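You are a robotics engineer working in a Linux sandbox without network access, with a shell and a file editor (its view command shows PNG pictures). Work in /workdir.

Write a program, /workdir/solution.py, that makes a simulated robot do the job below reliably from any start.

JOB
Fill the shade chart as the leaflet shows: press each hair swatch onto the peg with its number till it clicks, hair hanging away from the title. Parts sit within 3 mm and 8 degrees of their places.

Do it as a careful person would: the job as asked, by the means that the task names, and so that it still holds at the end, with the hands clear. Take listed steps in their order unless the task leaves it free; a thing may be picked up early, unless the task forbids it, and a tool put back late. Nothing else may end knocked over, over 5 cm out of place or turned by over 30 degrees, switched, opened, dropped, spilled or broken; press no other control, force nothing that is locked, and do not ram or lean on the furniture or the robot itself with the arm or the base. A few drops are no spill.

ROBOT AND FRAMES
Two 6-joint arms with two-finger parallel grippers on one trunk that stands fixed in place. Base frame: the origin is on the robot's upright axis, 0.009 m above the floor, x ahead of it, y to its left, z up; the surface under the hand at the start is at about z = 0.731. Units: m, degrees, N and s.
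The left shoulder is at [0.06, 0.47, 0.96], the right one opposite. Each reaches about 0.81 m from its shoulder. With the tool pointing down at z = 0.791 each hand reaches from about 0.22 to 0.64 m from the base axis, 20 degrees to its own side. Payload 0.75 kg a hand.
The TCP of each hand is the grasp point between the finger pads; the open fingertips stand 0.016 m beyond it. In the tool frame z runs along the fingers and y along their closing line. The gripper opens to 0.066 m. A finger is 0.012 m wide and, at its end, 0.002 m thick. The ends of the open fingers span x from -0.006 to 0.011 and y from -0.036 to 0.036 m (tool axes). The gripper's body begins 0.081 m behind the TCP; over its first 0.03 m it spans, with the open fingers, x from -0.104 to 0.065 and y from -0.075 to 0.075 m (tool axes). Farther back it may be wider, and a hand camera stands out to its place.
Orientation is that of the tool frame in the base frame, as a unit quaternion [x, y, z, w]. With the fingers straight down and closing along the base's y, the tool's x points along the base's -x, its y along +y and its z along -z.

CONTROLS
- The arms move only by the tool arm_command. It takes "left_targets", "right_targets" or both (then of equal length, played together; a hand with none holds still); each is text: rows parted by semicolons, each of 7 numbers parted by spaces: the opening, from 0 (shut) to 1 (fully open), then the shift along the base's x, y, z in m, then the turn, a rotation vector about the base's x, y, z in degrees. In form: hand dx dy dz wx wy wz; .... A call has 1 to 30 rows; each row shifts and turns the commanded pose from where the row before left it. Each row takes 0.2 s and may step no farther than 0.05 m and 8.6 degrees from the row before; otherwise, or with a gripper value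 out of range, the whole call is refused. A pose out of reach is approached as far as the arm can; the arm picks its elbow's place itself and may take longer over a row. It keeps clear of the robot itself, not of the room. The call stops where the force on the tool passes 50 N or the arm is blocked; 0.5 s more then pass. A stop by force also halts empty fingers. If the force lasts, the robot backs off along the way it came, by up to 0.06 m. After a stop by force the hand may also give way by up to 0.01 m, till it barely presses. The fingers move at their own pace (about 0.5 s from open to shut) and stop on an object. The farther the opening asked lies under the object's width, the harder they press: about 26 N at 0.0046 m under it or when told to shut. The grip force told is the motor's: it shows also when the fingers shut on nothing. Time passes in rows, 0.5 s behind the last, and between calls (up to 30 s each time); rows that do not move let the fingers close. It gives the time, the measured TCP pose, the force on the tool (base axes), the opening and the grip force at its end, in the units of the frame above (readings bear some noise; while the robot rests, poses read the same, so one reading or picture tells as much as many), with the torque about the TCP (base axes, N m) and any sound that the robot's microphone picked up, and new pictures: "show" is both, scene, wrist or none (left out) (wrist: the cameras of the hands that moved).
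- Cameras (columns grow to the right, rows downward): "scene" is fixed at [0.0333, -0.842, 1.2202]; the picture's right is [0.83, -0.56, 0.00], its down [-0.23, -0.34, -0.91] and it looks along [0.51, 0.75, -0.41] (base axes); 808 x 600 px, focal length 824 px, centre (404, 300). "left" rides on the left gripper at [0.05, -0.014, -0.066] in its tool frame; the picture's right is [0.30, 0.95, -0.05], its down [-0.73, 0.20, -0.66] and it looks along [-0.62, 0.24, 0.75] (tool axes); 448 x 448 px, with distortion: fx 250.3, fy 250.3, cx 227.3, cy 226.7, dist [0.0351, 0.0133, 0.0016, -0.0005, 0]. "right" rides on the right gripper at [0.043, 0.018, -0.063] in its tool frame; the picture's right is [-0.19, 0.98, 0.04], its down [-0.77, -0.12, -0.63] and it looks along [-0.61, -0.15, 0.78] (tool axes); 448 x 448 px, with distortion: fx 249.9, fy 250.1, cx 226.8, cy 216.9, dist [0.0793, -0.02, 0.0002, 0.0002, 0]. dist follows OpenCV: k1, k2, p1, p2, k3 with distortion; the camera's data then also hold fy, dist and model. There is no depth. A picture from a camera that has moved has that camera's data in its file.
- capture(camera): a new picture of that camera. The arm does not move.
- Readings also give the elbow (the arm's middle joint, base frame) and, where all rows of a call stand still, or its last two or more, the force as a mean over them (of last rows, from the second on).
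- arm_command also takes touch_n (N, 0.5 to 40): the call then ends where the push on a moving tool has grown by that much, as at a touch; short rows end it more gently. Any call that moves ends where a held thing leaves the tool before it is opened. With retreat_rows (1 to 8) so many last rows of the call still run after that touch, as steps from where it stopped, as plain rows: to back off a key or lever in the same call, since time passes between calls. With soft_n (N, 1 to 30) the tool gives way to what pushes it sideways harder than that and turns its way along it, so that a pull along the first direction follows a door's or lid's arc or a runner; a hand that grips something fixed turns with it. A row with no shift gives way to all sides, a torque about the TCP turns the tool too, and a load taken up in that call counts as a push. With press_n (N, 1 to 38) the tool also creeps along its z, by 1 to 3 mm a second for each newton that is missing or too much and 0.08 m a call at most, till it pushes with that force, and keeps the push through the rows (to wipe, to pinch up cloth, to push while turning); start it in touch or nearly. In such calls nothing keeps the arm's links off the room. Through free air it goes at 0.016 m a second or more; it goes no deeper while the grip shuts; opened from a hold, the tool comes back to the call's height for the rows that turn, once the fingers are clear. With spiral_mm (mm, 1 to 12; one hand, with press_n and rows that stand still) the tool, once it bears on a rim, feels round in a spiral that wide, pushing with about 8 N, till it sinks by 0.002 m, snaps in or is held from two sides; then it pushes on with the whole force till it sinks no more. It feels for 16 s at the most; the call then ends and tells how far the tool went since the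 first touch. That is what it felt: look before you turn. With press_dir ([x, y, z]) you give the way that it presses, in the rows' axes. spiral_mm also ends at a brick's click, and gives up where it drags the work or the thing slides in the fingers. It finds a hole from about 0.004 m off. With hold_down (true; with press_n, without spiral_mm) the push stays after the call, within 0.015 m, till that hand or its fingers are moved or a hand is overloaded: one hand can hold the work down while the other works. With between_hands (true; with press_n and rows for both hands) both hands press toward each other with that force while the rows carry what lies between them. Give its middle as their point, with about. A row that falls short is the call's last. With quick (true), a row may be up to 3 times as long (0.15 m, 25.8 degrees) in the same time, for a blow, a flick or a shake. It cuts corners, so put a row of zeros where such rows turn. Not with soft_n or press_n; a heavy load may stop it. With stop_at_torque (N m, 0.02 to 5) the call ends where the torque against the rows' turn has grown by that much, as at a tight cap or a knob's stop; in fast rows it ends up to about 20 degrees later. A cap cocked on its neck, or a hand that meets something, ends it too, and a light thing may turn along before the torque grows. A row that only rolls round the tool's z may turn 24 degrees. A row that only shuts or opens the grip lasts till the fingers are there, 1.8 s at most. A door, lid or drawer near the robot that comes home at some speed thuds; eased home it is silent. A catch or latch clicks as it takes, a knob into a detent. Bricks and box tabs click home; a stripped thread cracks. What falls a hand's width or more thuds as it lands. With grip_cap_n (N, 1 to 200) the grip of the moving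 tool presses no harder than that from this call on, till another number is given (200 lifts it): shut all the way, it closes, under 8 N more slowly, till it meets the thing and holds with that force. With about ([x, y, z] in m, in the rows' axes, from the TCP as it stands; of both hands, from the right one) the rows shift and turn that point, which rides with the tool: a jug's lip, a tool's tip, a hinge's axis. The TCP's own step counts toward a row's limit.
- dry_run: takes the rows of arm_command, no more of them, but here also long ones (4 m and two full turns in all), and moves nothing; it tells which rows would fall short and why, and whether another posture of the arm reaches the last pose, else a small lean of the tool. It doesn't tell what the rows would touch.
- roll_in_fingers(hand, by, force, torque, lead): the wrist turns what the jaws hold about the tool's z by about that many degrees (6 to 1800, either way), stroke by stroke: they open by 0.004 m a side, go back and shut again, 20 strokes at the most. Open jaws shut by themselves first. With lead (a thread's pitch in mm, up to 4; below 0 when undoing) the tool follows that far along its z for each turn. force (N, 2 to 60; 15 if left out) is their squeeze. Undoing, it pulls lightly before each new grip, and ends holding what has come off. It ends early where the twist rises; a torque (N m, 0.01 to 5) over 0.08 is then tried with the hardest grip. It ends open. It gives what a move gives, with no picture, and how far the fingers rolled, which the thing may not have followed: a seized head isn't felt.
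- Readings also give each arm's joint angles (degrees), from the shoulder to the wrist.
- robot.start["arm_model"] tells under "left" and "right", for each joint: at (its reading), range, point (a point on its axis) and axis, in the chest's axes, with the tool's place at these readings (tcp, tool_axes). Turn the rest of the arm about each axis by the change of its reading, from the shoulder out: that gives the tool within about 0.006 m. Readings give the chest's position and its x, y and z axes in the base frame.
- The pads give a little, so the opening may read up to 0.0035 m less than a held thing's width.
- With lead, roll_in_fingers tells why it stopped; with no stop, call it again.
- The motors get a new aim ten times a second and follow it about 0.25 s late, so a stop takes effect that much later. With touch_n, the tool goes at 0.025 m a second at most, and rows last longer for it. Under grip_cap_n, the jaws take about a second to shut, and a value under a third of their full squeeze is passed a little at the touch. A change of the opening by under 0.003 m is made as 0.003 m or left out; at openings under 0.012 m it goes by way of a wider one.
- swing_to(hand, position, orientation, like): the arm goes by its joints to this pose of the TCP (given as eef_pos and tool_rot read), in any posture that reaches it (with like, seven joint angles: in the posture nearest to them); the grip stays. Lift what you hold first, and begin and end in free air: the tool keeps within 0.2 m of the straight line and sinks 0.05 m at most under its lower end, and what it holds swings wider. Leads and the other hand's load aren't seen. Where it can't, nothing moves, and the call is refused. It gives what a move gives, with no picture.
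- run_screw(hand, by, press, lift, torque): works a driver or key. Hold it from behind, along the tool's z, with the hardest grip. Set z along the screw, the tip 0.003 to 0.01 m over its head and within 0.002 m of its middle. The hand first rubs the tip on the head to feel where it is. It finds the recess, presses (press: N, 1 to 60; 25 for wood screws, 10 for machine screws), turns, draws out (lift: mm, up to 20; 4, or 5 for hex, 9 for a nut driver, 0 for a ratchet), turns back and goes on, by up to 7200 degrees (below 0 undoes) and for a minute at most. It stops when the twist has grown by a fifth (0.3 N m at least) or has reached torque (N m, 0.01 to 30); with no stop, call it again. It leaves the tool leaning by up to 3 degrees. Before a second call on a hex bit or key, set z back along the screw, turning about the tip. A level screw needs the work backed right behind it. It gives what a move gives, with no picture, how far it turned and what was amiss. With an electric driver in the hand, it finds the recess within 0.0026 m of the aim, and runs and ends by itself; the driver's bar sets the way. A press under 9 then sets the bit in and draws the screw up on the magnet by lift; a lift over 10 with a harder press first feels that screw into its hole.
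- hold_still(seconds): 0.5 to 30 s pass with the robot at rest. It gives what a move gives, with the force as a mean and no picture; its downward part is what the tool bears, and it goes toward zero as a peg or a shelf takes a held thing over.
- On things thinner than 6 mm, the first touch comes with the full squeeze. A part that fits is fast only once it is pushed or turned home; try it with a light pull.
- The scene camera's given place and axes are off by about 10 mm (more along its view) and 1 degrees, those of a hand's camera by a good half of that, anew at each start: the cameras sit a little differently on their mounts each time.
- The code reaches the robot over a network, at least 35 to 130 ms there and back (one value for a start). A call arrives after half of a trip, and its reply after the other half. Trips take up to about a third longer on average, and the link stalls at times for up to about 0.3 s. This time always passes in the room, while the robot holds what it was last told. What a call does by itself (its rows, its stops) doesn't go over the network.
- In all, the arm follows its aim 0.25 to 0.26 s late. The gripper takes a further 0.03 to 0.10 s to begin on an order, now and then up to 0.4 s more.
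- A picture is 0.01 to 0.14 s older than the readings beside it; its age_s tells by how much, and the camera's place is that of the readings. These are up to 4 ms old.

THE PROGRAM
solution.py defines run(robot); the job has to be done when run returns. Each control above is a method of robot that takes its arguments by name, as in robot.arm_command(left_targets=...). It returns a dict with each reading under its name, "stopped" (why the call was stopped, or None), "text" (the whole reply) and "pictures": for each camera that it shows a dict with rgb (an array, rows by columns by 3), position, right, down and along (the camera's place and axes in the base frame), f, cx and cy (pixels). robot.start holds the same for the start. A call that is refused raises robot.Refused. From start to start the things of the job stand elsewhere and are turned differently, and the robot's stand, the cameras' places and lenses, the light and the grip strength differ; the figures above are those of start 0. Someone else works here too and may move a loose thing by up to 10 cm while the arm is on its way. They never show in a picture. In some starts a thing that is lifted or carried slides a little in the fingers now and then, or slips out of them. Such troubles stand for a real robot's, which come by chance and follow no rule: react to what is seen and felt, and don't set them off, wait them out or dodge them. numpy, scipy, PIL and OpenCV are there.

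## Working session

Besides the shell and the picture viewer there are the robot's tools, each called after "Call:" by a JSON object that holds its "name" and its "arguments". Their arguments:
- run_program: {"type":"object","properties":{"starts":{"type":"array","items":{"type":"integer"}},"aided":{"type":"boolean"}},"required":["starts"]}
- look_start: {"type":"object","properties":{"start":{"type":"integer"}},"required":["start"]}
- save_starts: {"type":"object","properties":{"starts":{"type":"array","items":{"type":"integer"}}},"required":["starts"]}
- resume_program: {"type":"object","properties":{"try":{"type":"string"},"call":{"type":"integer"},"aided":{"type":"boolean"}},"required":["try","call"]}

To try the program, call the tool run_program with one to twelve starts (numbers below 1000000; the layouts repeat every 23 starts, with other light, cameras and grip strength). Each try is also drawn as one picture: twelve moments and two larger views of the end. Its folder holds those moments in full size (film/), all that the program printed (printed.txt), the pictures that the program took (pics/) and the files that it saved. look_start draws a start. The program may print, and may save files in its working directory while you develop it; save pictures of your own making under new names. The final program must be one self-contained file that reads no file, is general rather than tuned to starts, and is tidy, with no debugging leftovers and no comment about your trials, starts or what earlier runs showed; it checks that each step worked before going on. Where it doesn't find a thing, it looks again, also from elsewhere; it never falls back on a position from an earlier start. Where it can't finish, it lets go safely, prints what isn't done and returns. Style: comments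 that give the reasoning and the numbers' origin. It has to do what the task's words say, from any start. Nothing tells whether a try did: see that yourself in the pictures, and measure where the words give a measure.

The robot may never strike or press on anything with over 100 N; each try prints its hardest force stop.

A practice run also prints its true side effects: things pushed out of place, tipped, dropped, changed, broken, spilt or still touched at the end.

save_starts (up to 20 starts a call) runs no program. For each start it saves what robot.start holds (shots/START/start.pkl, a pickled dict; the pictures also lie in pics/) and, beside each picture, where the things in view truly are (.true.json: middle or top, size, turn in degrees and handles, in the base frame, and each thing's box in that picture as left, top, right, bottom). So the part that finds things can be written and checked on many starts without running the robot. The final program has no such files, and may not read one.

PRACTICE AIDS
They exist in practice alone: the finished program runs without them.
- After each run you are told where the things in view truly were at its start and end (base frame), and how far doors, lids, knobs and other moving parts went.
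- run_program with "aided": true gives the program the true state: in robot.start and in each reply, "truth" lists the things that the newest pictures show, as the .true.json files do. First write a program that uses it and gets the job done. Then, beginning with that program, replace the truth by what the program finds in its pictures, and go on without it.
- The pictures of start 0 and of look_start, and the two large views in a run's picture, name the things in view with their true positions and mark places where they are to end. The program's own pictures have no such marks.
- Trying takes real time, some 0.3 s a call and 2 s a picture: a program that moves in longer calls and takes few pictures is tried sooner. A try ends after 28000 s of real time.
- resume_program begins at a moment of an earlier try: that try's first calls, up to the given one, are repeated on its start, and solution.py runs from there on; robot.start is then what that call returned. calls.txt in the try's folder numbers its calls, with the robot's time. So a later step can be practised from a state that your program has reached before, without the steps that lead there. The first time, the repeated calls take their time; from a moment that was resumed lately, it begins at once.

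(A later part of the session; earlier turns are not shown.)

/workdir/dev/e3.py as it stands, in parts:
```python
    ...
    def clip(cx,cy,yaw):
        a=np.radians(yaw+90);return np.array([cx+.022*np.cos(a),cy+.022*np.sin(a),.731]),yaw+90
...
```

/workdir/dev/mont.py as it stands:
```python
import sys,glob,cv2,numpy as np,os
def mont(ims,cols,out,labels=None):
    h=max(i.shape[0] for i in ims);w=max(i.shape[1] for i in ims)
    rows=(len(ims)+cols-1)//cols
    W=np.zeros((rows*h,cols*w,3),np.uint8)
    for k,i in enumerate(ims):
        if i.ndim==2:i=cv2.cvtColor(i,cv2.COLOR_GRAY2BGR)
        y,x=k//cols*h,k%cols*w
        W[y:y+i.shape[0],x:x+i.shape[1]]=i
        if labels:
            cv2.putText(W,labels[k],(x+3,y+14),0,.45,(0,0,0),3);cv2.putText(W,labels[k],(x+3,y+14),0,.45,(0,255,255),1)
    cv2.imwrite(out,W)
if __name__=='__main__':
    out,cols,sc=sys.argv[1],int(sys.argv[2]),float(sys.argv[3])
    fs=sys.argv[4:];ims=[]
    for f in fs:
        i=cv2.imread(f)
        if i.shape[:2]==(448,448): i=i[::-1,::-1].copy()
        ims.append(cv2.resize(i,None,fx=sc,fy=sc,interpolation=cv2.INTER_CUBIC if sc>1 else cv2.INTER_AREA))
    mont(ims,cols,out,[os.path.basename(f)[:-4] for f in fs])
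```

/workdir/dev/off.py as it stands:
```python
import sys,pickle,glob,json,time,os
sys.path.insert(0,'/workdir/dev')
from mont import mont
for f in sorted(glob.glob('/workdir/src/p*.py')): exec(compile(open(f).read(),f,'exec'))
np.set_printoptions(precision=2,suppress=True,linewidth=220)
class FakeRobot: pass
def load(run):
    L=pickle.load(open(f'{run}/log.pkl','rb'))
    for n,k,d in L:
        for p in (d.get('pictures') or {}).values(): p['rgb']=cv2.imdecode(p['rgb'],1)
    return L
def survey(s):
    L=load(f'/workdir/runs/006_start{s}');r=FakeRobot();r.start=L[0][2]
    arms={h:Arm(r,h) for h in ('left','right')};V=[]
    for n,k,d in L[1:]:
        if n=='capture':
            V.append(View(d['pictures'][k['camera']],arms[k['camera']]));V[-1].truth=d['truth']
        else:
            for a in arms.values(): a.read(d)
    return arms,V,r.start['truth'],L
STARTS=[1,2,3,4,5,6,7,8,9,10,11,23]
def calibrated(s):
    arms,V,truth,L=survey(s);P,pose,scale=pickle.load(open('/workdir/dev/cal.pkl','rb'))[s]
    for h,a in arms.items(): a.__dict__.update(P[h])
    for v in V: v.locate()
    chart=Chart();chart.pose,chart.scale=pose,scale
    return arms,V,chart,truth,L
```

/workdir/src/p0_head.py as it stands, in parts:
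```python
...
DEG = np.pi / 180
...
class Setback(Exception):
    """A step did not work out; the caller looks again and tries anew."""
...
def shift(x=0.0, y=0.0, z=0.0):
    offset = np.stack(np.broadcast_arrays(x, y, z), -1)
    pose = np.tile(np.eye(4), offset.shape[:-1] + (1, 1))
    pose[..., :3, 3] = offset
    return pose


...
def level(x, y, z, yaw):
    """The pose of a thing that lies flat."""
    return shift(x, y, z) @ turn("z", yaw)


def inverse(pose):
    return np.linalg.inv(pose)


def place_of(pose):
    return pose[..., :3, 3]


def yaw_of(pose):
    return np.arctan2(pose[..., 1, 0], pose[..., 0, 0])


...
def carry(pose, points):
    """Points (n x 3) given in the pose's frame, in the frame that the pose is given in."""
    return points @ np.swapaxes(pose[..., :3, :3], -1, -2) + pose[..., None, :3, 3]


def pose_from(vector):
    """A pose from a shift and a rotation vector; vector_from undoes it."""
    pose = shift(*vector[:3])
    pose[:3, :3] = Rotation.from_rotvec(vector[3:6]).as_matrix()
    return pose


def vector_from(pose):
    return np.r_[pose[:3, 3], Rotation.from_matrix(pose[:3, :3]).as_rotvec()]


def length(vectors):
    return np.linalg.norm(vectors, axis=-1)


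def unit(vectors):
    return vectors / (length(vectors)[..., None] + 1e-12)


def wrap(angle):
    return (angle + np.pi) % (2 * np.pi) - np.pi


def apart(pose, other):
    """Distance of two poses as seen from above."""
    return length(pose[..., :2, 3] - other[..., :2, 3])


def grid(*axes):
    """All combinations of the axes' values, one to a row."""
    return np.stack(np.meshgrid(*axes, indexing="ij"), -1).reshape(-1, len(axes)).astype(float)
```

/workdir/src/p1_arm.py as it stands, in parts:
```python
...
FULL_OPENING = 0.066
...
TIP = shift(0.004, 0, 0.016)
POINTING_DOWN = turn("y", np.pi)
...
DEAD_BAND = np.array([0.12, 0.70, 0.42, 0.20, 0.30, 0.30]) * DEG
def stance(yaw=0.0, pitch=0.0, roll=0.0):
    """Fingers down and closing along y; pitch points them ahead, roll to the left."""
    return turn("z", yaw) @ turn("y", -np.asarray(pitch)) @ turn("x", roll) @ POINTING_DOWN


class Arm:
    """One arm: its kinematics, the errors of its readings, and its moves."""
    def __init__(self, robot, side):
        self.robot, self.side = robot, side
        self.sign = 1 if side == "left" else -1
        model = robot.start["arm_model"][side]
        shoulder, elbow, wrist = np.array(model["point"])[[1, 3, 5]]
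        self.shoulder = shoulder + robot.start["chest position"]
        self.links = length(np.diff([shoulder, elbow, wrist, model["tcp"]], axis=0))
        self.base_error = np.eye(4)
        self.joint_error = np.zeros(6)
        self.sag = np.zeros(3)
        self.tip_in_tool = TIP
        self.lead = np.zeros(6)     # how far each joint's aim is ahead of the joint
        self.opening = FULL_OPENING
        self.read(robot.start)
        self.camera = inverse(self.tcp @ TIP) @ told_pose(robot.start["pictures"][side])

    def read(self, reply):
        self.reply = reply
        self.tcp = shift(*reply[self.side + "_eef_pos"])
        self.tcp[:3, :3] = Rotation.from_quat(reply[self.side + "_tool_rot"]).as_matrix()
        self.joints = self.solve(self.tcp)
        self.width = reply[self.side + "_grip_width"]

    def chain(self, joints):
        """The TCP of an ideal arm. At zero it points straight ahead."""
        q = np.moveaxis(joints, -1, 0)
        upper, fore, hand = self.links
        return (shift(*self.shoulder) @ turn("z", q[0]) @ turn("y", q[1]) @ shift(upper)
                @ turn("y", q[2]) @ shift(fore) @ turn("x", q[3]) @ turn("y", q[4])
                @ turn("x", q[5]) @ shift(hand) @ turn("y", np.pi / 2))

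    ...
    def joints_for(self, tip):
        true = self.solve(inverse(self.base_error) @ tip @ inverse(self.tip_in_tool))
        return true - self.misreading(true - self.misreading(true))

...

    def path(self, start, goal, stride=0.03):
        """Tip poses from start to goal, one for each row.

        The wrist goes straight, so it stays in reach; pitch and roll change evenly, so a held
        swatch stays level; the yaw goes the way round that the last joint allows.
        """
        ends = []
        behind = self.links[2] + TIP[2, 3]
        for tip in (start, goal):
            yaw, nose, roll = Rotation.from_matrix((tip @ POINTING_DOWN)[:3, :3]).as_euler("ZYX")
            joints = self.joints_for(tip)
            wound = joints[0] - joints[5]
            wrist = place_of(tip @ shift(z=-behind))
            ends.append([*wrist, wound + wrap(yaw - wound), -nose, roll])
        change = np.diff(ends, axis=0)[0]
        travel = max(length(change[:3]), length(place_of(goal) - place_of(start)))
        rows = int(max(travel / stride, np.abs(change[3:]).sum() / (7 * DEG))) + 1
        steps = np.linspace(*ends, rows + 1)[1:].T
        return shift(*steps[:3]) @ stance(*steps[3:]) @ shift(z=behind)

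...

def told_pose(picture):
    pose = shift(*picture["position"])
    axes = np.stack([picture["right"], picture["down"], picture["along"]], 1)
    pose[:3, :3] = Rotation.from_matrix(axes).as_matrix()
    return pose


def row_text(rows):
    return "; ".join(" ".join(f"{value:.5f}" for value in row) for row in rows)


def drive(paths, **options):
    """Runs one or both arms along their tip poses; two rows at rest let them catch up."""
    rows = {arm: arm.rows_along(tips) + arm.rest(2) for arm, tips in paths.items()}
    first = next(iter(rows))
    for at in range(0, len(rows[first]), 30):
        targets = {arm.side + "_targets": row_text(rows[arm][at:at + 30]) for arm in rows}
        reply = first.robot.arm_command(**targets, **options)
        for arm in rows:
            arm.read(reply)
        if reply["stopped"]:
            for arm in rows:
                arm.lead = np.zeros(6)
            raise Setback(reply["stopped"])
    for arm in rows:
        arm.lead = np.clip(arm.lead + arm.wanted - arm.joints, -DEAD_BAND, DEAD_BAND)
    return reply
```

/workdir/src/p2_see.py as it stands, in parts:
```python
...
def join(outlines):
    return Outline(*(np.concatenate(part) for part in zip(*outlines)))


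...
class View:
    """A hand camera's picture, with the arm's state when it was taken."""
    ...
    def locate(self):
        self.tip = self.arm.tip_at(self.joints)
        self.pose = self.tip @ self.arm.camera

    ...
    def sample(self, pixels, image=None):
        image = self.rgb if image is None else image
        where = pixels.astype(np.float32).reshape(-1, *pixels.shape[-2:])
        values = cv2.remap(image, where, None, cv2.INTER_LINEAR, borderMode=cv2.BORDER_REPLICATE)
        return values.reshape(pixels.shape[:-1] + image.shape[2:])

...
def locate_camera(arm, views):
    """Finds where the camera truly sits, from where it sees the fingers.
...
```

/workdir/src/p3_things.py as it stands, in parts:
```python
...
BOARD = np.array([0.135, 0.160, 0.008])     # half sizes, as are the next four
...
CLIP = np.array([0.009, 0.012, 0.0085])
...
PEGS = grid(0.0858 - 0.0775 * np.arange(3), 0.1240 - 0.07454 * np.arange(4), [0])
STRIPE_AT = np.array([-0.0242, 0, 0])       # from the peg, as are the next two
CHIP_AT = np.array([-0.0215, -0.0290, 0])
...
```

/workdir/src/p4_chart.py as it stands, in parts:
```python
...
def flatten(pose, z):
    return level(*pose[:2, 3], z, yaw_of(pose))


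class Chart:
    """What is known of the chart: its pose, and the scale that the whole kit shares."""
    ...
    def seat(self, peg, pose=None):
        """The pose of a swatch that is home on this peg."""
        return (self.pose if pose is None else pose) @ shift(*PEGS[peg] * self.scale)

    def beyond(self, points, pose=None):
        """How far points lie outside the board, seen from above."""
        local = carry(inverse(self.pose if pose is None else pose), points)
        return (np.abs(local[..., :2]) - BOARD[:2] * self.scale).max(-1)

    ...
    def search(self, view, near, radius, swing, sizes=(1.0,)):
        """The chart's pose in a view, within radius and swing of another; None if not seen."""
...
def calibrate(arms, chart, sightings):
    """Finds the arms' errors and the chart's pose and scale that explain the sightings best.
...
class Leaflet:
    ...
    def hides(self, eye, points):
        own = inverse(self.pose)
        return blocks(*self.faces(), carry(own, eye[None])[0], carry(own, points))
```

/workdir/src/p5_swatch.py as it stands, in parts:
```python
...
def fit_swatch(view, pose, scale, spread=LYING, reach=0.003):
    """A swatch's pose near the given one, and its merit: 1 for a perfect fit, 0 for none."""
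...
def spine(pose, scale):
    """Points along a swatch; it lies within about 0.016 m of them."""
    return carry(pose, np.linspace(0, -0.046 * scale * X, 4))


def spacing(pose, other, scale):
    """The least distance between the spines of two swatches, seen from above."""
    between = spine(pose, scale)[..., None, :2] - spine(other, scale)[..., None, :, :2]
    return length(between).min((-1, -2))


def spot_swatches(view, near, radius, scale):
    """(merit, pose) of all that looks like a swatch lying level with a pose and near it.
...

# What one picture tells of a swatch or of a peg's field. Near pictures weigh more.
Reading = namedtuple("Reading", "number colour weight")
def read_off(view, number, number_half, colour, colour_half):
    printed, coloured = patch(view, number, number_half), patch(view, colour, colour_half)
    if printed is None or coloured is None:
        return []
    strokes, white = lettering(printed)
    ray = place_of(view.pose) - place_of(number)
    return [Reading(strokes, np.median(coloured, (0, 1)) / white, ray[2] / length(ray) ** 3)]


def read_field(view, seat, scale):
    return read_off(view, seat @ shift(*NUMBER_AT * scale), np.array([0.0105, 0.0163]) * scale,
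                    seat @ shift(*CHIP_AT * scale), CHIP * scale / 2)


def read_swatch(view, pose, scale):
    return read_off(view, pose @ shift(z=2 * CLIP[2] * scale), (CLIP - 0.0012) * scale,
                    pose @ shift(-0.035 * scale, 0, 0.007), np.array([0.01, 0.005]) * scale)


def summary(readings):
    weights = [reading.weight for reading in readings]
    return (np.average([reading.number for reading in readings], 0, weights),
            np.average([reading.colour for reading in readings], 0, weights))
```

```bash
cd /workdir && python3 - <<'EOF'
p='src/p1_arm.py';t=open(p).read()
a=t.index('    def path(self');b=t.index('def told_pose')
t=t[:a]+'''    def path(self, start, goal, stride=0.035):
        """Tip poses from start to goal, one for each row.

        Seen from above the wrist goes straight, so it stays in reach. Height, pitch and roll
        change evenly, so a held swatch stays level; the yaw goes the way round that the last
        joint allows.
        """
        ends = []
        behind = self.links[2] + TIP[2, 3]
        for tip in (start, goal):
            yaw, nose, roll = Rotation.from_matrix((tip @ POINTING_DOWN)[:3, :3]).as_euler("ZYX")
            joints = self.joints_for(tip)
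            wound = joints[0] - joints[5]
            wrist = place_of(tip @ shift(z=-behind))
            ends.append([*wrist[:2], tip[2, 3], wound + wrap(yaw - wound), -nose, roll])
        change = np.diff(ends, axis=0)[0]
        travel = max(length(change[:3]), length(place_of(goal) - place_of(start)))
        rows = int(max(travel / stride, length(change[3:]) / (7 * DEG))) + 1
        steps = np.linspace(*ends, rows + 1)[1:].T
        tips = shift(*steps[:2]) @ stance(*steps[3:]) @ shift(z=behind)
        tips[:, 2, 3] = steps[2]
        return tips

    def rows_along(self, tips):
        """Command rows that lead each joint by its dead band in the way it is going."""
        self.wanted, rows = self.joints, []
        aim = self.chain(self.joints + self.lead)
        for joints in self.joints_for(tips):
            self.lead = np.clip(self.lead + 2 * (joints - self.wanted), -DEAD_BAND, DEAD_BAND)
            self.wanted, last, aim = joints, aim, self.chain(joints + self.lead)
            step = np.r_[place_of(aim) - place_of(last), vector_from(aim @ inverse(last))[3:] / DEG]
            parts = int(max(length(step[:3]) / 0.049, length(step[3:]) / 8.5)) + 1
            rows += [[self.opening / FULL_OPENING, *step / parts]] * parts
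        return rows

    def rest(self, rows):
        return [[self.opening / FULL_OPENING] + [0] * 6] * rows

    def move(self, goal, stride=0.035):
        drive({self: self.path(self.tip, goal, stride)})

    def off(self, goal):
        return length(place_of(self.tip) - place_of(goal))

    def settle(self, goal, within=0.001, tries=3):
        """Moves slowly, and again, till the readings agree with the goal."""
        for _ in range(tries):
            self.move(goal, stride=0.008)
            if self.off(goal) < within:
                break

    def stay(self, rows, **options):
        text = row_text(self.rest(rows))
        reply = self.robot.arm_command(**{self.side + "_targets": text}, **options)
        self.read(reply)
        if reply["stopped"]:
            self.lead = np.zeros(6)     # a stop sets the aim to where the arm is
        return reply

    def grip(self, opening):
        self.opening = opening
        self.stay(3)

    def look(self):
        picture = self.robot.capture(camera=self.side)["pictures"][self.side]
        return View(picture, self)


'''+t[b:]
t=t.replace("        self.reply = reply\n","")
t=t.replace("        self.read(robot.start)\n","        self.read(robot.start)\n        self.wanted = self.joints\n")
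a=t.index('def drive(')
t=t[:a]+'''def drive(paths, loaded=False):
    """Runs one or both arms along their tip poses; a row at rest lets them catch up.

    In free air, what an arm then lacks beyond its dead band is sag, and stays in its aim. Under
    load it is counted as lead, so that the next move takes it back.
    """
    rows = {arm: arm.rows_along(tips) for arm, tips in paths.items()}
    count = max(map(len, rows.values())) + 1
    rows = {arm: own + arm.rest(count - len(own)) for arm, own in rows.items()}
    robot = next(iter(rows)).robot
    for at in range(0, count, 30):
        reply = robot.arm_command(**{arm.side + "_targets": row_text(rows[arm][at:at + 30])
                                     for arm in rows})
        for arm in rows:
            arm.read(reply)
        if reply["stopped"]:
            for arm in rows:
                arm.lead = np.zeros(6)
            raise Setback(reply["stopped"])
    for arm in rows:
        arm.lead = arm.lead + arm.wanted - arm.joints
        if not loaded:
            arm.lead = np.clip(arm.lead, -DEAD_BAND, DEAD_BAND)
    return reply


'''
open(p,'w').write(t)

p='src/p5_swatch.py';t=open(p).read()
a=t.index('def summary(')
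t=t[:a]+'''def summary(readings):
    weights = [reading.weight for reading in readings]
    return (np.average([reading.number for reading in readings], 0, weights),
            np.average([reading.colour for reading in readings], 0, weights))


def mismatch(swatch_readings, field_readings):
    """About 0.15 for a swatch and its own field, and 0.35 or more for any other.

    The number tells like shades apart, and the colour like numbers (0.8 and 0.9). Against their
    whites, hair is a third darker than its printed sample. Hue counts more than brightness.
    """
    if not swatch_readings:
        return 1.0
    (number, hair), (printed, chip) = summary(swatch_readings), summary(field_readings)
    tint = np.log((hair + 0.05) / (0.65 * chip + 0.13))
    return (1 - number @ unit(printed)) / 2 + length(tint - 0.65 * tint.mean())


'''
t=t.replace('''    return [Reading(strokes, np.median(coloured, (0, 1)) / white, ray[2] / length(ray) ** 3)]''','''    weight = (0.05 + strokes @ strokes) * ray[2] / length(ray) ** 3
    return [Reading(strokes, np.median(coloured, (0, 1)) / white, weight)]''')
t=t.replace("Near pictures weigh more.","Near, legible pictures weigh more.")
open(p,'w').write(t)
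EOF
cat > src/p6_scene.py <<'EOF'
# ---------------------------------------------------------------------------
# The scene: what lies where, how the hands get about in it, and how they look round
# ---------------------------------------------------------------------------

TABLE_GUESS = 0.735     # the task's figure; good to 0.01 m, which does for looking round
STAND_X = 0.19          # the robot's own stand begins just behind this line
CRUISE = 0.06           # a carried swatch passes 0.02 m over those on the chart, and no higher

# The hand's corners in the tip's frame: fingers, body (the task's figures), camera housing.
HAND = np.vstack([grid([-0.005, 0.005], [-0.036, 0.036], [0]),
                  grid([-0.03, 0.02], [-0.06, 0.06], [-0.05]),
                  grid([-0.04, 0.065], [-0.075, 0.075], [-0.085, -0.13]),
                  grid([-0.108], [-0.03, 0.03], [-0.097]),
                  grid([-0.145], [-0.03, 0.03], [-0.13, -0.18])])

# Looks at the table, for the left arm and mirrored for the right: x, y, yaw, pitch. The first
# six cover the arm's half of the work top; the others add its rim and what the fingers hid.
OUTLOOKS = [(0.29, 0.35, -6, -10), (0.46, 0.37, -6, -10), (0.55, 0.24, -6, 0),
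            (0.42, 0.18, -6, -10), (0.29, 0.19, -6, -10), (0.30, 0.03, -6, -5),
            (0.36, 0.27, -6, 0), (0.50, 0.30, -6, 0), (0.54, 0.42, 10, 0),
            (0.38, 0.46, 30, -10), (0.42, 0.12, -45, 5), (0.38, 0.10, -130, -10),
            (0.38, 0.28, -130, -10), (0.36, 0.48, -130, -10)]
# Looks at the chart from all round, in its frame (x, y, z, yaw, pitch). They turn each wrist
# joint through the range that it will work in, which sets the joints' errors apart.
CHART_LOOKS = [(-0.17, 0.07, 0.10, -10, 0), (-0.15, 0.10, 0.05, 0, 20),
               (-0.10, 0.13, 0.06, -45, 0), (-0.06, 0.17, 0.06, -90, 0),
               (-0.02, 0.21, 0.06, -125, 0), (0.02, 0.16, 0.06, -55, 30),
               (-0.14, 0.22, 0.10, -60, 10)]
# The strip between the arms where the chart is sought, and the sizes it may seem to have
# while neither its scale nor its distance is known.
MIDDLE = shift(0.48, 0, TABLE_GUESS + 2 * BOARD[2])
ANY_SIZE = np.arange(0.88, 1.13, 0.04)


def mirrored(arm, x, y, z, yaw, pitch):
    return shift(x, arm.sign * y, z) @ stance(arm.sign * yaw * DEG, pitch * DEG)


def outlook(arm, x, y, yaw, pitch):
    return mirrored(arm, x, y, TABLE_GUESS + 0.135, yaw, pitch)


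class Swatch:
    """A loose swatch."""

    def __init__(self, pose, merit):
        self.pose, self.merit, self.readings = pose, merit, []


class Scene:
    def __init__(self, robot):
        self.arms = [Arm(robot, side) for side in ("left", "right")]
        self.chart, self.leaflet = Chart(), None
        self.fields = []        # for each peg, readings of its number and colour sample
        self.loose = []
        self.filled = set()

    # Getting about

    def room(self, tips):
        """How far the hand stays from the leaflet and from the robot's stand."""
        corners = carry(tips, HAND)
        room = corners[..., 0].min(-1) - STAND_X + 0.02
        return np.minimum(room, self.leaflet.gap(corners).min(-1)) if self.leaflet else room

    def park(self, arm):
        rest = mirrored(arm, 0.30, 0.46, TABLE_GUESS + 0.17, 0, 0)
        if arm.off(rest) > 0.04:
            self.glide(arm, rest)

    def travel(self, arm, goal):
        """One arm works at a time; the other waits beside the work."""
        for other in self.arms:
            if other is not arm:
                self.park(other)
        self.glide(arm, goal)

    def glide(self, arm, goal):
        """Up, across and down. Where the hand would swing near something, it turns elsewhere."""
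        table = TABLE_GUESS if self.chart.pose is None else self.chart.table
        ends = [shift(z=max(0, table + CRUISE - tip[2, 3])) @ tip for tip in (arm.tip, goal)]
        open_place = np.array([0.42, arm.sign * 0.28, 0])
        routes = []
        for share in (0, 0.3, 0.6, 1):
            by_way_of = [shift(*share * (open_place - place_of(tip @ shift(z=-0.2)))[:2]) @ tip
                         for tip in ends if share]
            stops = [arm.tip, ends[0], *by_way_of, ends[1], goal]
            routes.append(np.vstack([arm.path(*leg) for leg in zip(stops, stops[1:])]))
        enough = min(0.03, self.room(np.array([arm.tip, goal, *ends])).min() - 0.003)
        drive({arm: max(routes, key=lambda route: min(self.room(route).min(), enough))})

    def look_from(self, arm, tip):
        arm.opening = FULL_OPENING
        self.travel(arm, tip)
        return arm.look()

    # Looking round

    def get_bearings(self):
        """Calibrates cameras and arms, and finds the chart, the leaflet and the swatches."""
        survey, sightings = [], []
        for arm in self.arms:
            views = [self.look_from(arm, outlook(arm, *where)) for where in OUTLOOKS[:6]]
            locate_camera(arm, views)
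            survey += views
            self.calibrate_by(views[-1], sightings)
            if not any(view.arm is arm for view, _ in sightings):
                self.calibrate_by(self.look_from(arm, outlook(arm, 0.27, 0.1, -10, 5)), sightings)
            if not sightings:
                raise Setback("the chart is not in sight")
            for where in CHART_LOOKS:
                tip = self.chart.pose @ mirrored(arm, *where)
                if arm.slack(tip) > 0:
                    self.calibrate_by(self.look_from(arm, tip), sightings)
            if sum(view.arm is arm for view, _ in sightings) < 4:
                raise Setback(f"the {arm.side} camera sees too little of the chart")
        views = survey + [view for view, _ in sightings if view not in survey]
        for view in views:
            view.locate()
        self.leaflet = Leaflet(self.chart, views)
        self.fields = [sum((read_field(view, self.chart.seat(peg), self.chart.scale)
                            for view in views), []) for peg in range(len(PEGS))]
        if not all(self.fields):
            raise Setback("not all numbers on the chart could be read")
        for view in survey:
            self.take_in(view)

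    def calibrate_by(self, view, sightings):
        chart = self.chart
        pose = chart.fit(view, chart.pose, chart.scale) if sightings else None
        if pose is None:
            pose = chart.search(view, MIDDLE, 0.2, 30 * DEG, ANY_SIZE)
        if pose is not None:
            camera = inverse(pose) @ view.pose
            camera[:3, 3] /= chart.scale
            sightings.append((view, camera))
            chart.pose = flatten(pose, pose[2, 3])
            # The model leaves about 0.5 mm unexplained while the chart lies still.
            if calibrate(self.arms, chart, sightings) > 0.003:
                raise Setback("the chart was moved between two looks")

    def take_in(self, view):
        """Notes the loose swatches that a view shows, on the table or on the chart."""
        chart, scale = self.chart, self.chart.scale
        eye, axis = place_of(view.pose), view.pose[:3, 2]
        for height in (chart.table, chart.pose[2, 3]):
            middle = shift(*eye + axis * (height - eye[2]) / axis[2])
            for merit, pose in spot_swatches(view, middle, 0.19, scale):
                on_chart = chart.beyond(spine(pose, scale)[:1])[0] < 0
                if (on_chart == (height > chart.table)
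                        and not self.leaflet.hides(eye, spine(pose, scale)).any()
                        and all(spacing(pose, chart.seat(peg), scale) > 0.015
                                for peg in self.filled)):
                    self.note(view, merit, pose)

    def note(self, view, merit, pose):
        """Of sightings that overlap, the best one stands."""
        scale = self.chart.scale
        rivals = [one for one in self.loose if spacing(pose, one.pose, scale) < 0.018]
        swatch = next((one for one in rivals if apart(pose, one.pose) < 0.004
                       and abs(yaw_of(inverse(pose) @ one.pose)) < 10 * DEG), None)
        if swatch is None:
            if any(one.merit >= merit for one in rivals):
                return
            swatch = Swatch(pose, merit)
            self.loose = [one for one in self.loose if one not in rivals] + [swatch]
        if merit > swatch.merit:
            swatch.pose, swatch.merit = pose, merit
        swatch.readings += read_swatch(view, pose, scale)

    def matches(self):
        """For each free peg the loose swatch that belongs on it, where one has been seen."""
        free = [peg for peg in range(len(PEGS)) if peg not in self.filled]
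        costs = np.array([[mismatch(swatch.readings, self.fields[peg]) for peg in free]
                          for swatch in self.loose]).reshape(-1, len(free))
        # A swatch isn't made to fit a peg only because that peg is left over.
        return {free[column]: self.loose[row] for row, column in zip(*linear_sum_assignment(costs))
                if costs[row, column] < costs[row].min() + 0.1}

    def swatch_for(self, peg, near):
        """The swatch for a peg. If it isn't known, looks round, beginning near a pose."""
        looks = [(arm, outlook(arm, *where)) for arm in self.arms for where in OUTLOOKS]
        while peg not in self.matches():
            if not looks:
                raise Setback("its swatch is nowhere to be seen")
            looks.sort(key=lambda look: apart(look[1] @ shift(-0.07), near))
            self.take_in(self.look_from(*looks.pop(0)))
        return self.matches()[peg]

    def see_chart(self, view):
        """Takes the chart's pose from a view. Gives how far it lay from where it was thought."""
        chart = self.chart
        pose = chart.fit(view, chart.pose, chart.scale)
        if pose is None:
            pose = chart.search(view, chart.pose, 0.13, 30 * DEG)
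        if pose is None:
            raise Setback("the chart is not where it was")
        moved, chart.pose = apart(pose, chart.pose), flatten(pose, chart.pose[2, 3])
        return moved


EOF
cat > src/p7_plan.py <<'EOF'
# ---------------------------------------------------------------------------
# Planning. Each arm reaches only its own half of the chart, and far places only with the hand
# leaning out. So a swatch often has to be set down and taken anew, or by the other hand.
# ---------------------------------------------------------------------------

# The tip's pose on the swatch, the width between the pads, and how unwelcome the grasp is (one
# more move of the swatch costs 1). A firm grasp will do for pressing; the others only fetch.
Grasp = namedtuple("Grasp", "arm tip width cost firm")
PLAY = 0.013    # the fingers open this much wider than what they take


def all_grasps(arms, scale):
    grasps = []
    # Beyond these pitches the hand's body or camera would come within 0.03 m of the table.
    for arm, yaw, pitch in itertools.product(arms, (0, 180), range(-30, 41, 5)):
        def add(x, z, turned, roll, width, cost):
            tip = (shift(x * scale, 0, z) @ stance((yaw + turned) * DEG, pitch * DEG, roll * DEG)
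                   @ shift(z=0.005))
            grasps.append(Grasp(arm, tip, width * scale, cost + 0.5 * (pitch / 40) ** 2,
                                cost == 0 and abs(pitch) <= 25))
        # The clip by its sides, with the tips 5 mm over its underside.
        for roll in (0, 7, -7, 14, -14):
            add(0, 0.0105, 0, roll, 2 * CLIP[1], abs(roll) / 14)
        # The clip by its ends, one finger above the root of the hair.
        add(0, 0.006 + 0.010 * scale, 90, 0, 2 * CLIP[0], 1.2)
        # The hair, with the tips down on the table.
        for x, width in ((-0.030, 0.025), (-0.046, 0.030)):
            add(x, 0.0065, 0, 0, width, 1.2 - 10 * x)
    return grasps


def poses_within(chart, start, goal):
    """The chart's poses on its way from one pose to another."""
    step = vector_from(inverse(start) @ goal)
    count = int(length(step[:3]) / 0.006 + length(step[3:]) / DEG) + 1
    return np.array([start @ pose_from(step * (k + 1) / count) for k in range(count)])


class Planner:
    def __init__(self, scene):
        self.scene, self.chart = scene, scene.chart
        self.grasps = all_grasps(scene.arms, self.chart.scale)
        self.firm = [grasp for grasp in self.grasps if grasp.firm]
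        self.berths = []    # other poses that the chart is yet to be slid to

    def costs(self, poses, grasps):
        """The cost of each grasp (columns) on a swatch at each pose; infinite if it can't be."""
        costs = np.full((len(poses), len(grasps)), np.inf)
        for column, grasp in enumerate(grasps):
            tips = poses @ grasp.tip
            slack = grasp.arm.slack(tips)
            able = slack > 0
            room = self.scene.room(tips[able])
            twist = grasp.arm.joints_for(tips[able])[:, 5] / np.pi
            costs[able, column] = np.where(room > 0.012, grasp.cost / 2 + 0.15 * twist**2
                                           + 0.3 * np.exp(-slack[able] / (4 * DEG))
                                           + 0.6 * np.exp(-np.abs(room) / 0.015), np.inf)
        return costs

    def crowding(self, swatch, grasp):
        """A cost for fingers that would come down close to, or on, a neighbour or the board."""
        chart = self.chart
        aside = (grasp.width + PLAY) / 2 + 0.003
        fingers = carry(swatch.pose @ grasp.tip, grid([-0.005, 0.005], [-aside, aside], [-0.004]))
        gaps = [length(fingers[:, None, :2] - spine(other.pose, chart.scale)[:, :2]).min() - 0.016
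                for other in self.scene.loose if other is not swatch]
        if swatch.pose[2, 3] < chart.table + 0.005:
            gaps.append(chart.beyond(fingers).min())
        return np.interp(min(gaps, default=1), [-0.01, 0.0, 0.005], [6, 2, 0])

    def leeway(self, poses):
        """How far swatches lie from the chart and its way, less the room to take them."""
        points = spine(poses, self.chart.scale)
        ways = [poses_within(self.chart, self.chart.pose, berth) for berth in self.berths]
        room = np.array([0.035, 0.025, 0.025, 0.025])
        return np.min([(self.chart.beyond(points, pose) - room).min(-1)
                       for pose in np.vstack([self.chart.pose[None], *ways])], 0)

    def spots(self, swatch):
        """Free places to set a swatch down."""
        chart, scene = self.chart, self.scene
        x, y, yaw = grid(np.arange(0.27, 0.56, 0.035), np.arange(-0.48, 0.49, 0.04),
                         np.arange(0, 360, 30) * DEG).T
        spots = level(x, y, chart.table, yaw)
        spots = spots[self.leeway(spots) > 0.015]
        if not scene.filled.intersection(LAST_ROW):
            # Drawn in, the chart covers all the table that both hands reach. The lanes between
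            # the last row's pegs then serve for handing over.
            lanes = (PEGS[LAST_ROW][1:] + PEGS[LAST_ROW][:-1]) / 2
            lanes = chart.pose @ shift(*lanes.T * chart.scale)
            spots = np.vstack([spots, lanes[lanes[:, 0, 3] < 0.38]])
        for other in scene.loose:
            if other is not swatch:
                spots = spots[spacing(spots, other.pose, chart.scale) > 0.058]
        return spots

    def next_move(self, swatch, seat, may_press=True):
        """The first move of the cheapest way to a seat: a grasp, and a spot or None for the seat."""
        spots = self.spots(swatch)
        at_spots, at_seat = self.costs(spots, self.firm), self.costs(seat[None], self.firm)[0]
        holding = at_seat
        for _ in range(3):
            lying = 1 + (at_spots + holding).min(1)
            holding = np.minimum(at_seat, (at_spots + lying[:, None]).min(0))
        if not may_press:
            lying = np.minimum(lying, 3)
        moves = []
        at_start = self.costs(swatch.pose[None], self.grasps)[0]
        for grasp, cost in zip(self.grasps, at_start):
            if np.isfinite(cost):
                cost += self.crowding(swatch, grasp)
                if may_press and grasp.firm:
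                    moves.append((cost + self.costs(seat[None], [grasp])[0, 0], grasp, None))
                onward = self.costs(spots, [grasp])[:, 0] + lying + apart(spots, swatch.pose) / 2
                moves.append((cost + onward.min(), grasp, spots[onward.argmin()]))
        cost, grasp, spot = min(moves, key=lambda move: move[0], default=(np.inf, None, None))
        if not np.isfinite(cost):
            raise Setback("no hand can bring its swatch there")
        return grasp, spot


EOF
python3 - <<'EOF'
p='/workdir/src/p3_things.py';t=open(p).read()
t=t.replace("STRIPE_AT = ","LAST_ROW = [8, 9, 10, 11]\nSTRIPE_AT = ",1)
open(p,'w').write(t)
EOF
cat > dev/pl1.py <<'EOF'
exec(open('/workdir/dev/off.py').read())
LAY=pickle.load(open('/workdir/dev/lay.pkl','rb'))
def gs(g):
    y,n,r=Rotation.from_matrix((g.tip@POINTING_DOWN)[:3,:3]).as_euler('ZYX')/DEG
    return '%s(%d,%d%s%s)'%(g.arm.side[0].upper(),abs(round(y)),round(-n),',r%d'%round(r) if abs(r)>1 else '',',hair%d'%(g.tip[0,3]*1000) if g.tip[0,3]<-.02 else '')
for s in STARTS[int(sys.argv[1])::2]:
    st,T=LAY[s];r=FakeRobot();r.start=st;S=Scene(r);ch=S.chart
    c=[t for t in T if t['name']=='shade chart'][0];l=[t for t in T if t['name']=='chart leaflet'][0]
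    ch.scale=sc=c['size'][0]/.32;tz=c['foot_top_z'][0];ch.pose=home=level(*c['centre'][:2],tz+.016*sc,(c['yaw']+90)*DEG)
    S.leaflet=lf=Leaflet.__new__(Leaflet);lf.pose=level(*l['centre'][:2],tz,(l['yaw']+90)*DEG)@shift(-l['size'][1]/2);lf.half_width=l['size'][0]/2
    SW=[Swatch(level(*t['centre'][:2],tz,(t['yaw']+90)*DEG)@shift(.024*sc),1) for t in T if t['name']=='hair swatch'];S.loose=list(SW)
    P=Planner(S);work=shift(.375-home[0,3])@home;P.berths=[work];out=[];n=0;t0=time.time()
    for k,w in enumerate(SW):
        if P.leeway(w.pose)<0:
            g,spot=P.next_move(w,ch.seat(k,work if k<8 else home),False);w.pose=spot;out.append('clear%d:%s'%(k,gs(g)));n+=1
    ch.pose=work;P.berths=[home]
    for k,w in enumerate(SW):
        if k==8: ch.pose=shift(-.015)@home;P.berths=[]
        o='%d:'%k
        for i in range(5):
            try: g,spot=P.next_move(w,ch.seat(k))
            except Setback: o+='FAIL';break
            o+=gs(g)+('!%.1f'%P.crowding(w,g) if P.crowding(w,g) else '');n+=1
            if spot is None: break
            w.pose=spot;o+='^' if spot[2,3]>tz+.005 else '>'
        S.loose.remove(w);S.filled.add(k);out.append(o)
    print(s,n,'%.0fs'%(time.time()-t0),*out,flush=True)
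EOF
export OMP_NUM_THREADS=1; python3 dev/pl1.py 0 & python3 dev/pl1.py 1; wait
```

```text
1 15 11s 0:L(0,0) 1:R(0,-5)^L(0,0) 2:L(0,20) 3:R(0,5) 4:R(0,-5)^L(0,0) 5:L(180,0) 6:R(180,25)>R(180,-5) 7:R(180,0) 8:L(0,0) 9:L(180,10) 10:L(0,5) 11:R(0,25)
2 21 16s clear1:L(0,25) clear5:L(180,-5) 0:R(0,-5)^L(0,0) 1:L(0,5) 2:R(180,-15) 3:L(180,20)^R(0,0) 4:R(0,-5)^L(0,0) 5:L(0,0) 6:L(180,-5) 7:R(0,35,r7)>R(0,0) 8:R(0,15)>L(0,0) 9:R(180,-10)>L(0,5) 10:L(180,-10) 11:L(180,0)>R(0,5)
3 17 12s clear1:R(180,0) clear5:R(0,0) 0:R(0,0)^L(0,0) 1:R(180,-25) 2:L(180,-25) 3:R(0,0) 4:L(0,20) 5:R(0,5) 6:L(0,15) 7:L(180,15)^R(0,0) 8:R(0,20)>L(0,0) 9:L(0,10) 10:L(0,20) 11:R(0,0)
4 18 13s 0:R(0,-5)^L(0,0) 1:R(0,-5)^L(0,5) 2:L(180,-25) 3:R(0,0) 4:R(0,0)^L(0,0) 5:R(180,-10) 6:L(180,-10) 7:L(0,0)^R(0,0) 8:L(0,15,r-7)>L(0,0) 9:L(0,40,hair-39)>L(0,5) 10:L(0,20) 11:R(0,0)
5 17 15s clear0:L(180,-5) clear6:L(0,0) 0:L(0,0) 1:L(0,20) 2:R(180,-15) 3:R(0,5) 4:L(180,25) 5:L(0,0) 6:L(0,0) 7:R(0,10) 8:R(0,20)>L(0,0) 9:R(0,0)>L(0,5) 10:R(180,-15) 11:L(0,-5)>R(0,5)
6 15 12s 0:R(0,0)^L(0,0) 1:L(0,5) 2:R(0,15) 3:R(0,0) 4:R(0,5)^L(0,0) 5:L(0,20) 6:L(0,5) 7:R(90,35)>R(0,0) 8:L(0,0) 9:L(0,5) 10:L(0,25) 11:R(0,20)
7 17 13s clear0:R(0,5) 0:R(0,0)^L(0,0) 1:L(180,-5) 2:R(180,-10) 3:L(0,0)^R(0,0) 4:L(0,20) 5:R(0,0)^L(0,0) 6:L(180,0) 7:R(180,0) 8:L(0,0) 9:L(0,0) 10:R(180,-10) 11:R(0,-15,r-7)>R(0,0)
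8 16 14s clear3:R(0,-5) 0:L(0,0) 1:L(180,20)>L(180,-10) 2:R(0,5) 3:R(0,0) 4:L(0,25) 5:R(0,5) 6:L(180,-10) 7:R(180,0) 8:R(180,0)>L(0,5) 9:L(0,10) 10:R(180,0) 11:L(180,0)>R(0,5)
9 17 18s 0:L(180,0) 1:L(180,5) 2:R(0,20) 3:L(0,0)^R(0,5) 4:R(0,-5)^L(0,0) 5:L(0,0) 6:R(180,-5) 7:R(0,15) 8:R(0,0)>L(0,0) 9:L(0,0) 10:R(180,15)>R(180,-15) 11:L(0,15)>R(0,0)
10 16 20s 0:L(0,35)>L(0,0) 1:L(0,5) 2:L(180,-20) 3:R(0,0) 4:R(0,-5)^L(0,0) 5:R(0,25) 6:L(180,10) 7:R(0,10) 8:R(180,-20)>L(0,5) 9:L(0,0) 10:R(0,10) 11:L(0,0)>R(0,0)
11 20 23s clear3:L(0,5) clear9:L(180,-5) 0:R(180,15)^L(0,0) 1:FAIL 2:R(0,40,r7)>R(180,-25) 3:L(0,0)^R(0,10) 4:R(0,-5)^L(0,0) 5:R(0,0)^L(0,0) 6:L(180,0) 7:L(180,-10) 8:R(0,5)>L(0,0) 9:L(180,-5) 10:L(180,0) 11:L(0,-5)>R(0,5)
23 19 21s clear9:R(0,-5) 0:R(0,40,r14)>R(180,-25) 1:R(0,15) 2:L(0,-20)^R(0,0) 3:L(180,15)^R(0,0) 4:L(180,15) 5:R(0,0) 6:L(0,10)^R(0,0) 7:L(0,0)^R(0,0) 8:R(0,25) 9:R(0,5) 10:R(0,0) 11:L(180,-5)>R(0,5)
```

```bash
cd /workdir && cat > src/p8_job.py <<'EOF'
# ---------------------------------------------------------------------------
# The work
# ---------------------------------------------------------------------------

DRAWN_IN = 0.375    # the chart's x at which a hand reaches every peg with a pitch of 20 degrees
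# How far a held swatch may be from where it was taken. It can slide and nod between the pads.
IN_HAND = [0.003, 0.001, 0.003, 1.5 * DEG, 6 * DEG, 1.5 * DEG]


class Job:
    def __init__(self, scene):
        self.scene, self.chart, self.planner = scene, scene.chart, Planner(scene)
        self.clicked = set()

    def pick(self, swatch, grasp):
        arm, scene, scale = grasp.arm, self.scene, self.chart.scale
        view = scene.look_from(arm, swatch.pose @ grasp.tip @ shift(z=-0.055))
        spotted = spot_swatches(view, swatch.pose, 0.015, scale)
        if not spotted:
            scene.loose.remove(swatch)
            scene.take_in(view)
            raise Setback("the swatch is not where it was")
        swatch.merit, swatch.pose = spotted[0]
        swatch.readings += read_swatch(view, swatch.pose, scale)
        goal = swatch.pose @ grasp.tip
        arm.opening = grasp.width + PLAY
        arm.settle(goal @ shift(z=-0.022), within=0.002, tries=2)
        arm.settle(goal)
        if arm.off(goal) > 0.003:
            raise Setback("the fingers do not get down beside the swatch")
        held = inverse(arm.tip) @ swatch.pose
        arm.grip(0)
        if abs(arm.width - grasp.width) > (0.002 if grasp.firm else 0.008):
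            raise Setback("the fingers did not close on the swatch")
        arm.move(shift(z=0.02) @ arm.tip @ shift(z=-0.01), stride=0.012)
        return held

    def in_hand(self, view, held):
        pose, merit = fit_swatch(view, view.tip @ held, self.chart.scale, IN_HAND)
        DBG('in_hand', merit, vector_from(inverse(view.tip @ held) @ pose) * MMD)
        if merit < 0.7:
            raise Setback("the swatch has shifted in the fingers")
        return inverse(view.tip) @ pose

    def let_go(self, arm):
        arm.grip(min(arm.width + PLAY, FULL_OPENING))
        arm.move(shift(z=0.03) @ arm.tip @ shift(z=-0.02), stride=0.012)

    def set_down(self, arm, swatch, held, spot):
        self.scene.travel(arm, shift(z=0.03) @ spot @ inverse(held))
        held = self.in_hand(arm.look(), held)
        arm.settle(shift(z=0.01) @ spot @ inverse(held), tries=1)
        arm.settle(spot @ inverse(held), within=0.0015, tries=2)
        swatch.pose = flatten(arm.tip @ held, spot[2, 3])
        self.let_go(arm)

    def press_home(self, arm, swatch, held, peg):
        scene, chart = self.scene, self.chart
        scene.travel(arm, shift(z=0.03) @ chart.seat(peg) @ inverse(held))
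        for height in (0.014, 0.010):
            view = arm.look()
            DBG('chart moved', scene.see_chart(view) * 1000)
            held = self.in_hand(view, held)
            goal = chart.seat(peg) @ inverse(held)
            arm.settle(shift(z=height) @ goal, within=0.0007)
        drive({arm: arm.path(arm.tip, shift(z=0.001) @ goal, stride=0.003)}, loaded=True)
        DBG('entered', vector_from(inverse(chart.seat(peg)) @ arm.tip @ held) * MMD)
        reply = arm.stay(10, press_n=30, spiral_mm=3, press_dir=[0, 0, -1])
        DBG('pressed', vector_from(inverse(chart.seat(peg)) @ arm.tip @ held) * MMD,
            [l for l in reply["text"].split("\n") if l.startswith(("the ", "heard", "stopped"))])
        if "snap" in reply["text"]:
            self.clicked.add(peg)
        self.let_go(arm)
        view = arm.look()
        DBG('chart moved', scene.see_chart(view) * 1000)
        pose, merit = fit_swatch(view, chart.seat(peg), chart.scale, [0.003] * 3 + [5 * DEG] * 3)
        DBG('seated', merit, vector_from(inverse(chart.seat(peg)) @ pose) * MMD)
        scene.loose.remove(swatch)
        scene.filled.add(peg)

    def advance(self, peg, seat, may_press):
        swatch = self.scene.swatch_for(peg, self.last)
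        self.last = swatch.pose
        grasp, spot = self.planner.next_move(swatch, seat, may_press)
        DBG('PLAN', peg, grasp, swatch.pose, spot)
        held = self.pick(swatch, grasp)
        if spot is None:
            self.press_home(grasp.arm, swatch, held, peg)
        else:
            self.set_down(grasp.arm, swatch, held, spot)

    def fill(self, peg):
        for _ in range(6):
            try:
                self.advance(peg, self.chart.seat(peg), True)
            except Setback as setback:
                print(peg, setback)
                for arm in self.scene.arms:
                    if arm.tip[2, 3] < self.chart.table + 0.1:
                        self.let_go(arm)
            if peg in self.scene.filled:
                return

    def slide_chart(self, goal):
        scene, chart = self.scene, self.chart
        holds = {}
        for arm, peg in zip(scene.arms, (LAST_ROW[0], LAST_ROW[-1])):
            holds[arm] = chart.seat(peg, shift(z=0.0062)) @ stance(0, 15 * DEG) @ shift(z=0.003)
        for arm in scene.arms:
            scene.park(arm)
        for arm, hold in holds.items():
            arm.opening = FULL_OPENING
            scene.glide(arm, chart.pose @ hold @ shift(z=-0.05))
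            DBG('chart moved', scene.see_chart(arm.look()) * 1000)
            arm.opening = 2 * PEG[1] + PLAY
            arm.settle(chart.pose @ hold @ shift(z=-0.015), within=0.002, tries=2)
            arm.settle(chart.pose @ hold)
            arm.grip(0)
            if abs(arm.width - 2 * PEG[1] * chart.scale) > 0.003:
                raise Setback("the fingers did not close on the peg")
        start = chart.pose
        for share in (0.5, 1):
            way = poses_within(chart, start, goal)
            way = way[:len(way) // 2] if share < 1 else way[len(way) // 2:]
            reply = drive({arm: way @ hold for arm, hold in holds.items()}, loaded=True)
            for arm, hold in holds.items():
                DBG('slid', vector_from(inverse(way[-1] @ hold) @ arm.tip) * MMD, arm.width, reply[arm.side + '_wrist_force'])
        drive({arm: arm.tip[None] for arm in holds})
        for arm in holds:
            arm.grip(arm.width + PLAY)
        for arm in holds:
            arm.opening = FULL_OPENING
            arm.move(shift(z=0.06) @ arm.tip)
        chart.pose = goal
        DBG('chart moved', scene.see_chart(arm.look()) * 1000, chart.pose)

    def do(self):
        scene, chart, planner = self.scene, self.chart, self.planner
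        home = self.last = chart.pose
        near = shift(DRAWN_IN - home[0, 3]) @ home
        planner.berths = [near]
        for _ in range(6):
            for peg, swatch in scene.matches().items():
                if planner.leeway(swatch.pose) < 0:
                    self.advance(peg, chart.seat(peg, home if peg in LAST_ROW else near), False)
                    break
        self.slide_chart(near)
        planner.berths = [home]
        for peg in range(8):
            self.fill(peg)
        self.slide_chart(shift(-0.01) @ home)
        planner.berths = []
        for peg in LAST_ROW:
            self.fill(peg)
        print(sorted(scene.filled), sorted(self.clicked))


def run(robot):
    scene = Scene(robot)
    scene.get_bearings()
    Job(scene).do()
    for arm in scene.arms:
        scene.park(arm)
EOF
cat > dev/logger.py <<'EOF'


import pickle as _pickle
np.set_printoptions(precision=1,suppress=True,linewidth=200)
MMD=np.r_[[1000]*3,[1/DEG]*3]
_DBG=open('dbg.txt','w')
def _fmt(a):
    if isinstance(a,Grasp):
        y,n,r=Rotation.from_matrix((a.tip@POINTING_DOWN)[:3,:3]).as_euler('ZYX')/DEG
        return '%s(%d,%d%s%s)'%(a.arm.side[0].upper(),abs(round(y)),round(-n),',r%d'%round(r) if abs(r)>1 else '',',hair%d'%(a.tip[0,3]*1000) if a.tip[0,3]<-.02 else '')
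    if isinstance(a,np.ndarray) and a.shape==(4,4): return '<%.0f %.0f %.0f %.0fd>'%(*a[:3,3]*1000,yaw_of(a)/DEG)
    if isinstance(a,float): return '%.3g'%a
    return str(a)
def DBG(*a):
    _DBG.write('%d %.0fs %s\n'%(len(_LOG.log)-1,_LOG.log[-1][2].get('time_s',0),' '.join(map(_fmt,a))));_DBG.flush()
_settle=Arm.settle
def _s(self,goal,**k):
    n=len(_LOG.log);_settle(self,goal,**k);DBG('   settle',len(_LOG.log)-n,(place_of(self.tip)-place_of(goal))*1000)
Arm.settle=_s
_grip=Arm.grip
def _g(self,o):
    _grip(self,o);DBG('   grip',o*1000.,self.width*1000)
Arm.grip=_g
_print=print
def print(*a): _print(*a);DBG('PRINT',*a)
class _Logged:
    def __init__(self, robot):
        self._r=robot; self.start=robot.start; self.Refused=robot.Refused; self.log=[('start',{},self._slim(robot.start))]
    def _slim(self,d):
        d=dict(d)
        if d.get('pictures'):
            d['pictures']={c:dict(p,rgb=cv2.imencode('.png',p['rgb'])[1]) for c,p in d['pictures'].items()}
        return d
    def __getattr__(self,n):
        f=getattr(self._r,n)
        def g(**k):
            d=f(**k); self.log.append((n,k,self._slim(d)))
            h=[l for l in d['text'].split('\n') if l.startswith('heard')]
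            if h: DBG('   ',h)
            return d
        return g
_run=run
_LOG=None
_bear=Scene.get_bearings
def _b(self):
    _bear(self)
    _pickle.dump(({a.side:{k:getattr(a,k) for k in 'base_error joint_error sag tip_in_tool camera'.split()} for a in self.arms},self.chart.pose,self.chart.scale),open('cal.pkl','wb'))
    DBG('bearings',self.chart.pose,self.chart.scale,len(self.loose),sorted(self.matches()))
Scene.get_bearings=_b
def run(robot):
    global _LOG
    _LOG=r=_Logged(robot)
    try: _run(r)
    finally: _pickle.dump(r.log,open('log.pkl','wb'))
EOF
cat src/p*.py dev/logger.py > solution.py; python3 -m py_compile solution.py
```

```text
(no output)
```

Call:
{"name": "run_program", "arguments": {"starts": [1], "aided": true}}

```text
start 1: the program crashed; ended at 123 s after 70 calls; force stops 0; side effects: shade board is still touched; picture: runs/007_start1/film.png
truly, at the start (base frame, m): hair swatch middle [0.507, 0.39, 0.748], turned -61.0 degrees; hair swatch middle [0.547, -0.194, 0.748], turned 97.0 degrees; hair swatch middle [0.654, 0.352, 0.748], turned -93.0 degrees; hair swatch middle [0.436, -0.226, 0.748], turned -125.0 degrees; hair swatch middle [0.536, -0.304, 0.748], turned 78.0 degrees; hair swatch middle [0.403, 0.29, 0.748], turned 108.0 degrees; hair swatch middle [0.719, -0.259, 0.748], turned 103.0 degrees; hair swatch middle [0.336, -0.23, 0.748], turned 80.0 degrees; hair swatch middle [0.522, 0.265, 0.748], turned -89.0 degrees; hair swatch middle [0.626, 0.267, 0.748], turned 84.0 degrees; hair swatch middle [0.396, 0.346, 0.748], turned -67.0 degrees; hair swatch middle [0.628, -0.238, 0.748], turned -125.0 degrees; shade chart middle [0.537, 0.049, 0.751], turned -89.0 degrees; chart leaflet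 middle [0.806, 0.083, 0.871], turned -89.0 degrees
truly, at the end (base frame, m): hair swatch middle [0.507, 0.39, 0.748], turned -61.0 degrees; hair swatch middle [0.547, -0.194, 0.748], turned 97.0 degrees; hair swatch middle [0.654, 0.352, 0.748], turned -93.0 degrees; hair swatch middle [0.436, -0.226, 0.748], turned -125.0 degrees; hair swatch middle [0.536, -0.304, 0.748], turned 78.0 degrees; hair swatch middle [0.403, 0.29, 0.748], turned 108.0 degrees; hair swatch middle [0.719, -0.259, 0.748], turned 103.0 degrees; hair swatch middle [0.336, -0.23, 0.748], turned 80.0 degrees; hair swatch middle [0.522, 0.265, 0.748], turned -89.0 degrees; hair swatch middle [0.626, 0.267, 0.748], turned 84.0 degrees; hair swatch middle [0.396, 0.346, 0.748], turned -67.0 degrees; hair swatch middle [0.628, -0.238, 0.748], turned -125.0 degrees; shade chart middle [0.497, 0.05, 0.751], turned -87.0 degrees; chart leaflet middle [0.806, 0.083, 0.871], turned -89.0 degrees
Traceback (most recent call last):
  File "solution.py", line 1423, in run
    try: _run(r)
         ~~~~^^^
  File "solution.py", line 1368, in run
    Job(scene).do()
    ~~~~~~~~~~~~~^^
  File "solution.py", line 1354, in do
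    self.slide_chart(near)
    ~~~~~~~~~~~~~~~~^^^^^^
  File "solution.py", line 1332, in slide_chart
    reply = drive({arm: way @ hold for arm, hold in holds.items()}, loaded=True)
  File "solution.py", line 294, in drive
    raise Setback(reply["stopped"])
<run_path>.Setback: stopped in row 12 (right hand): the held thing left the tool; the commanded pose is now the measured one
```

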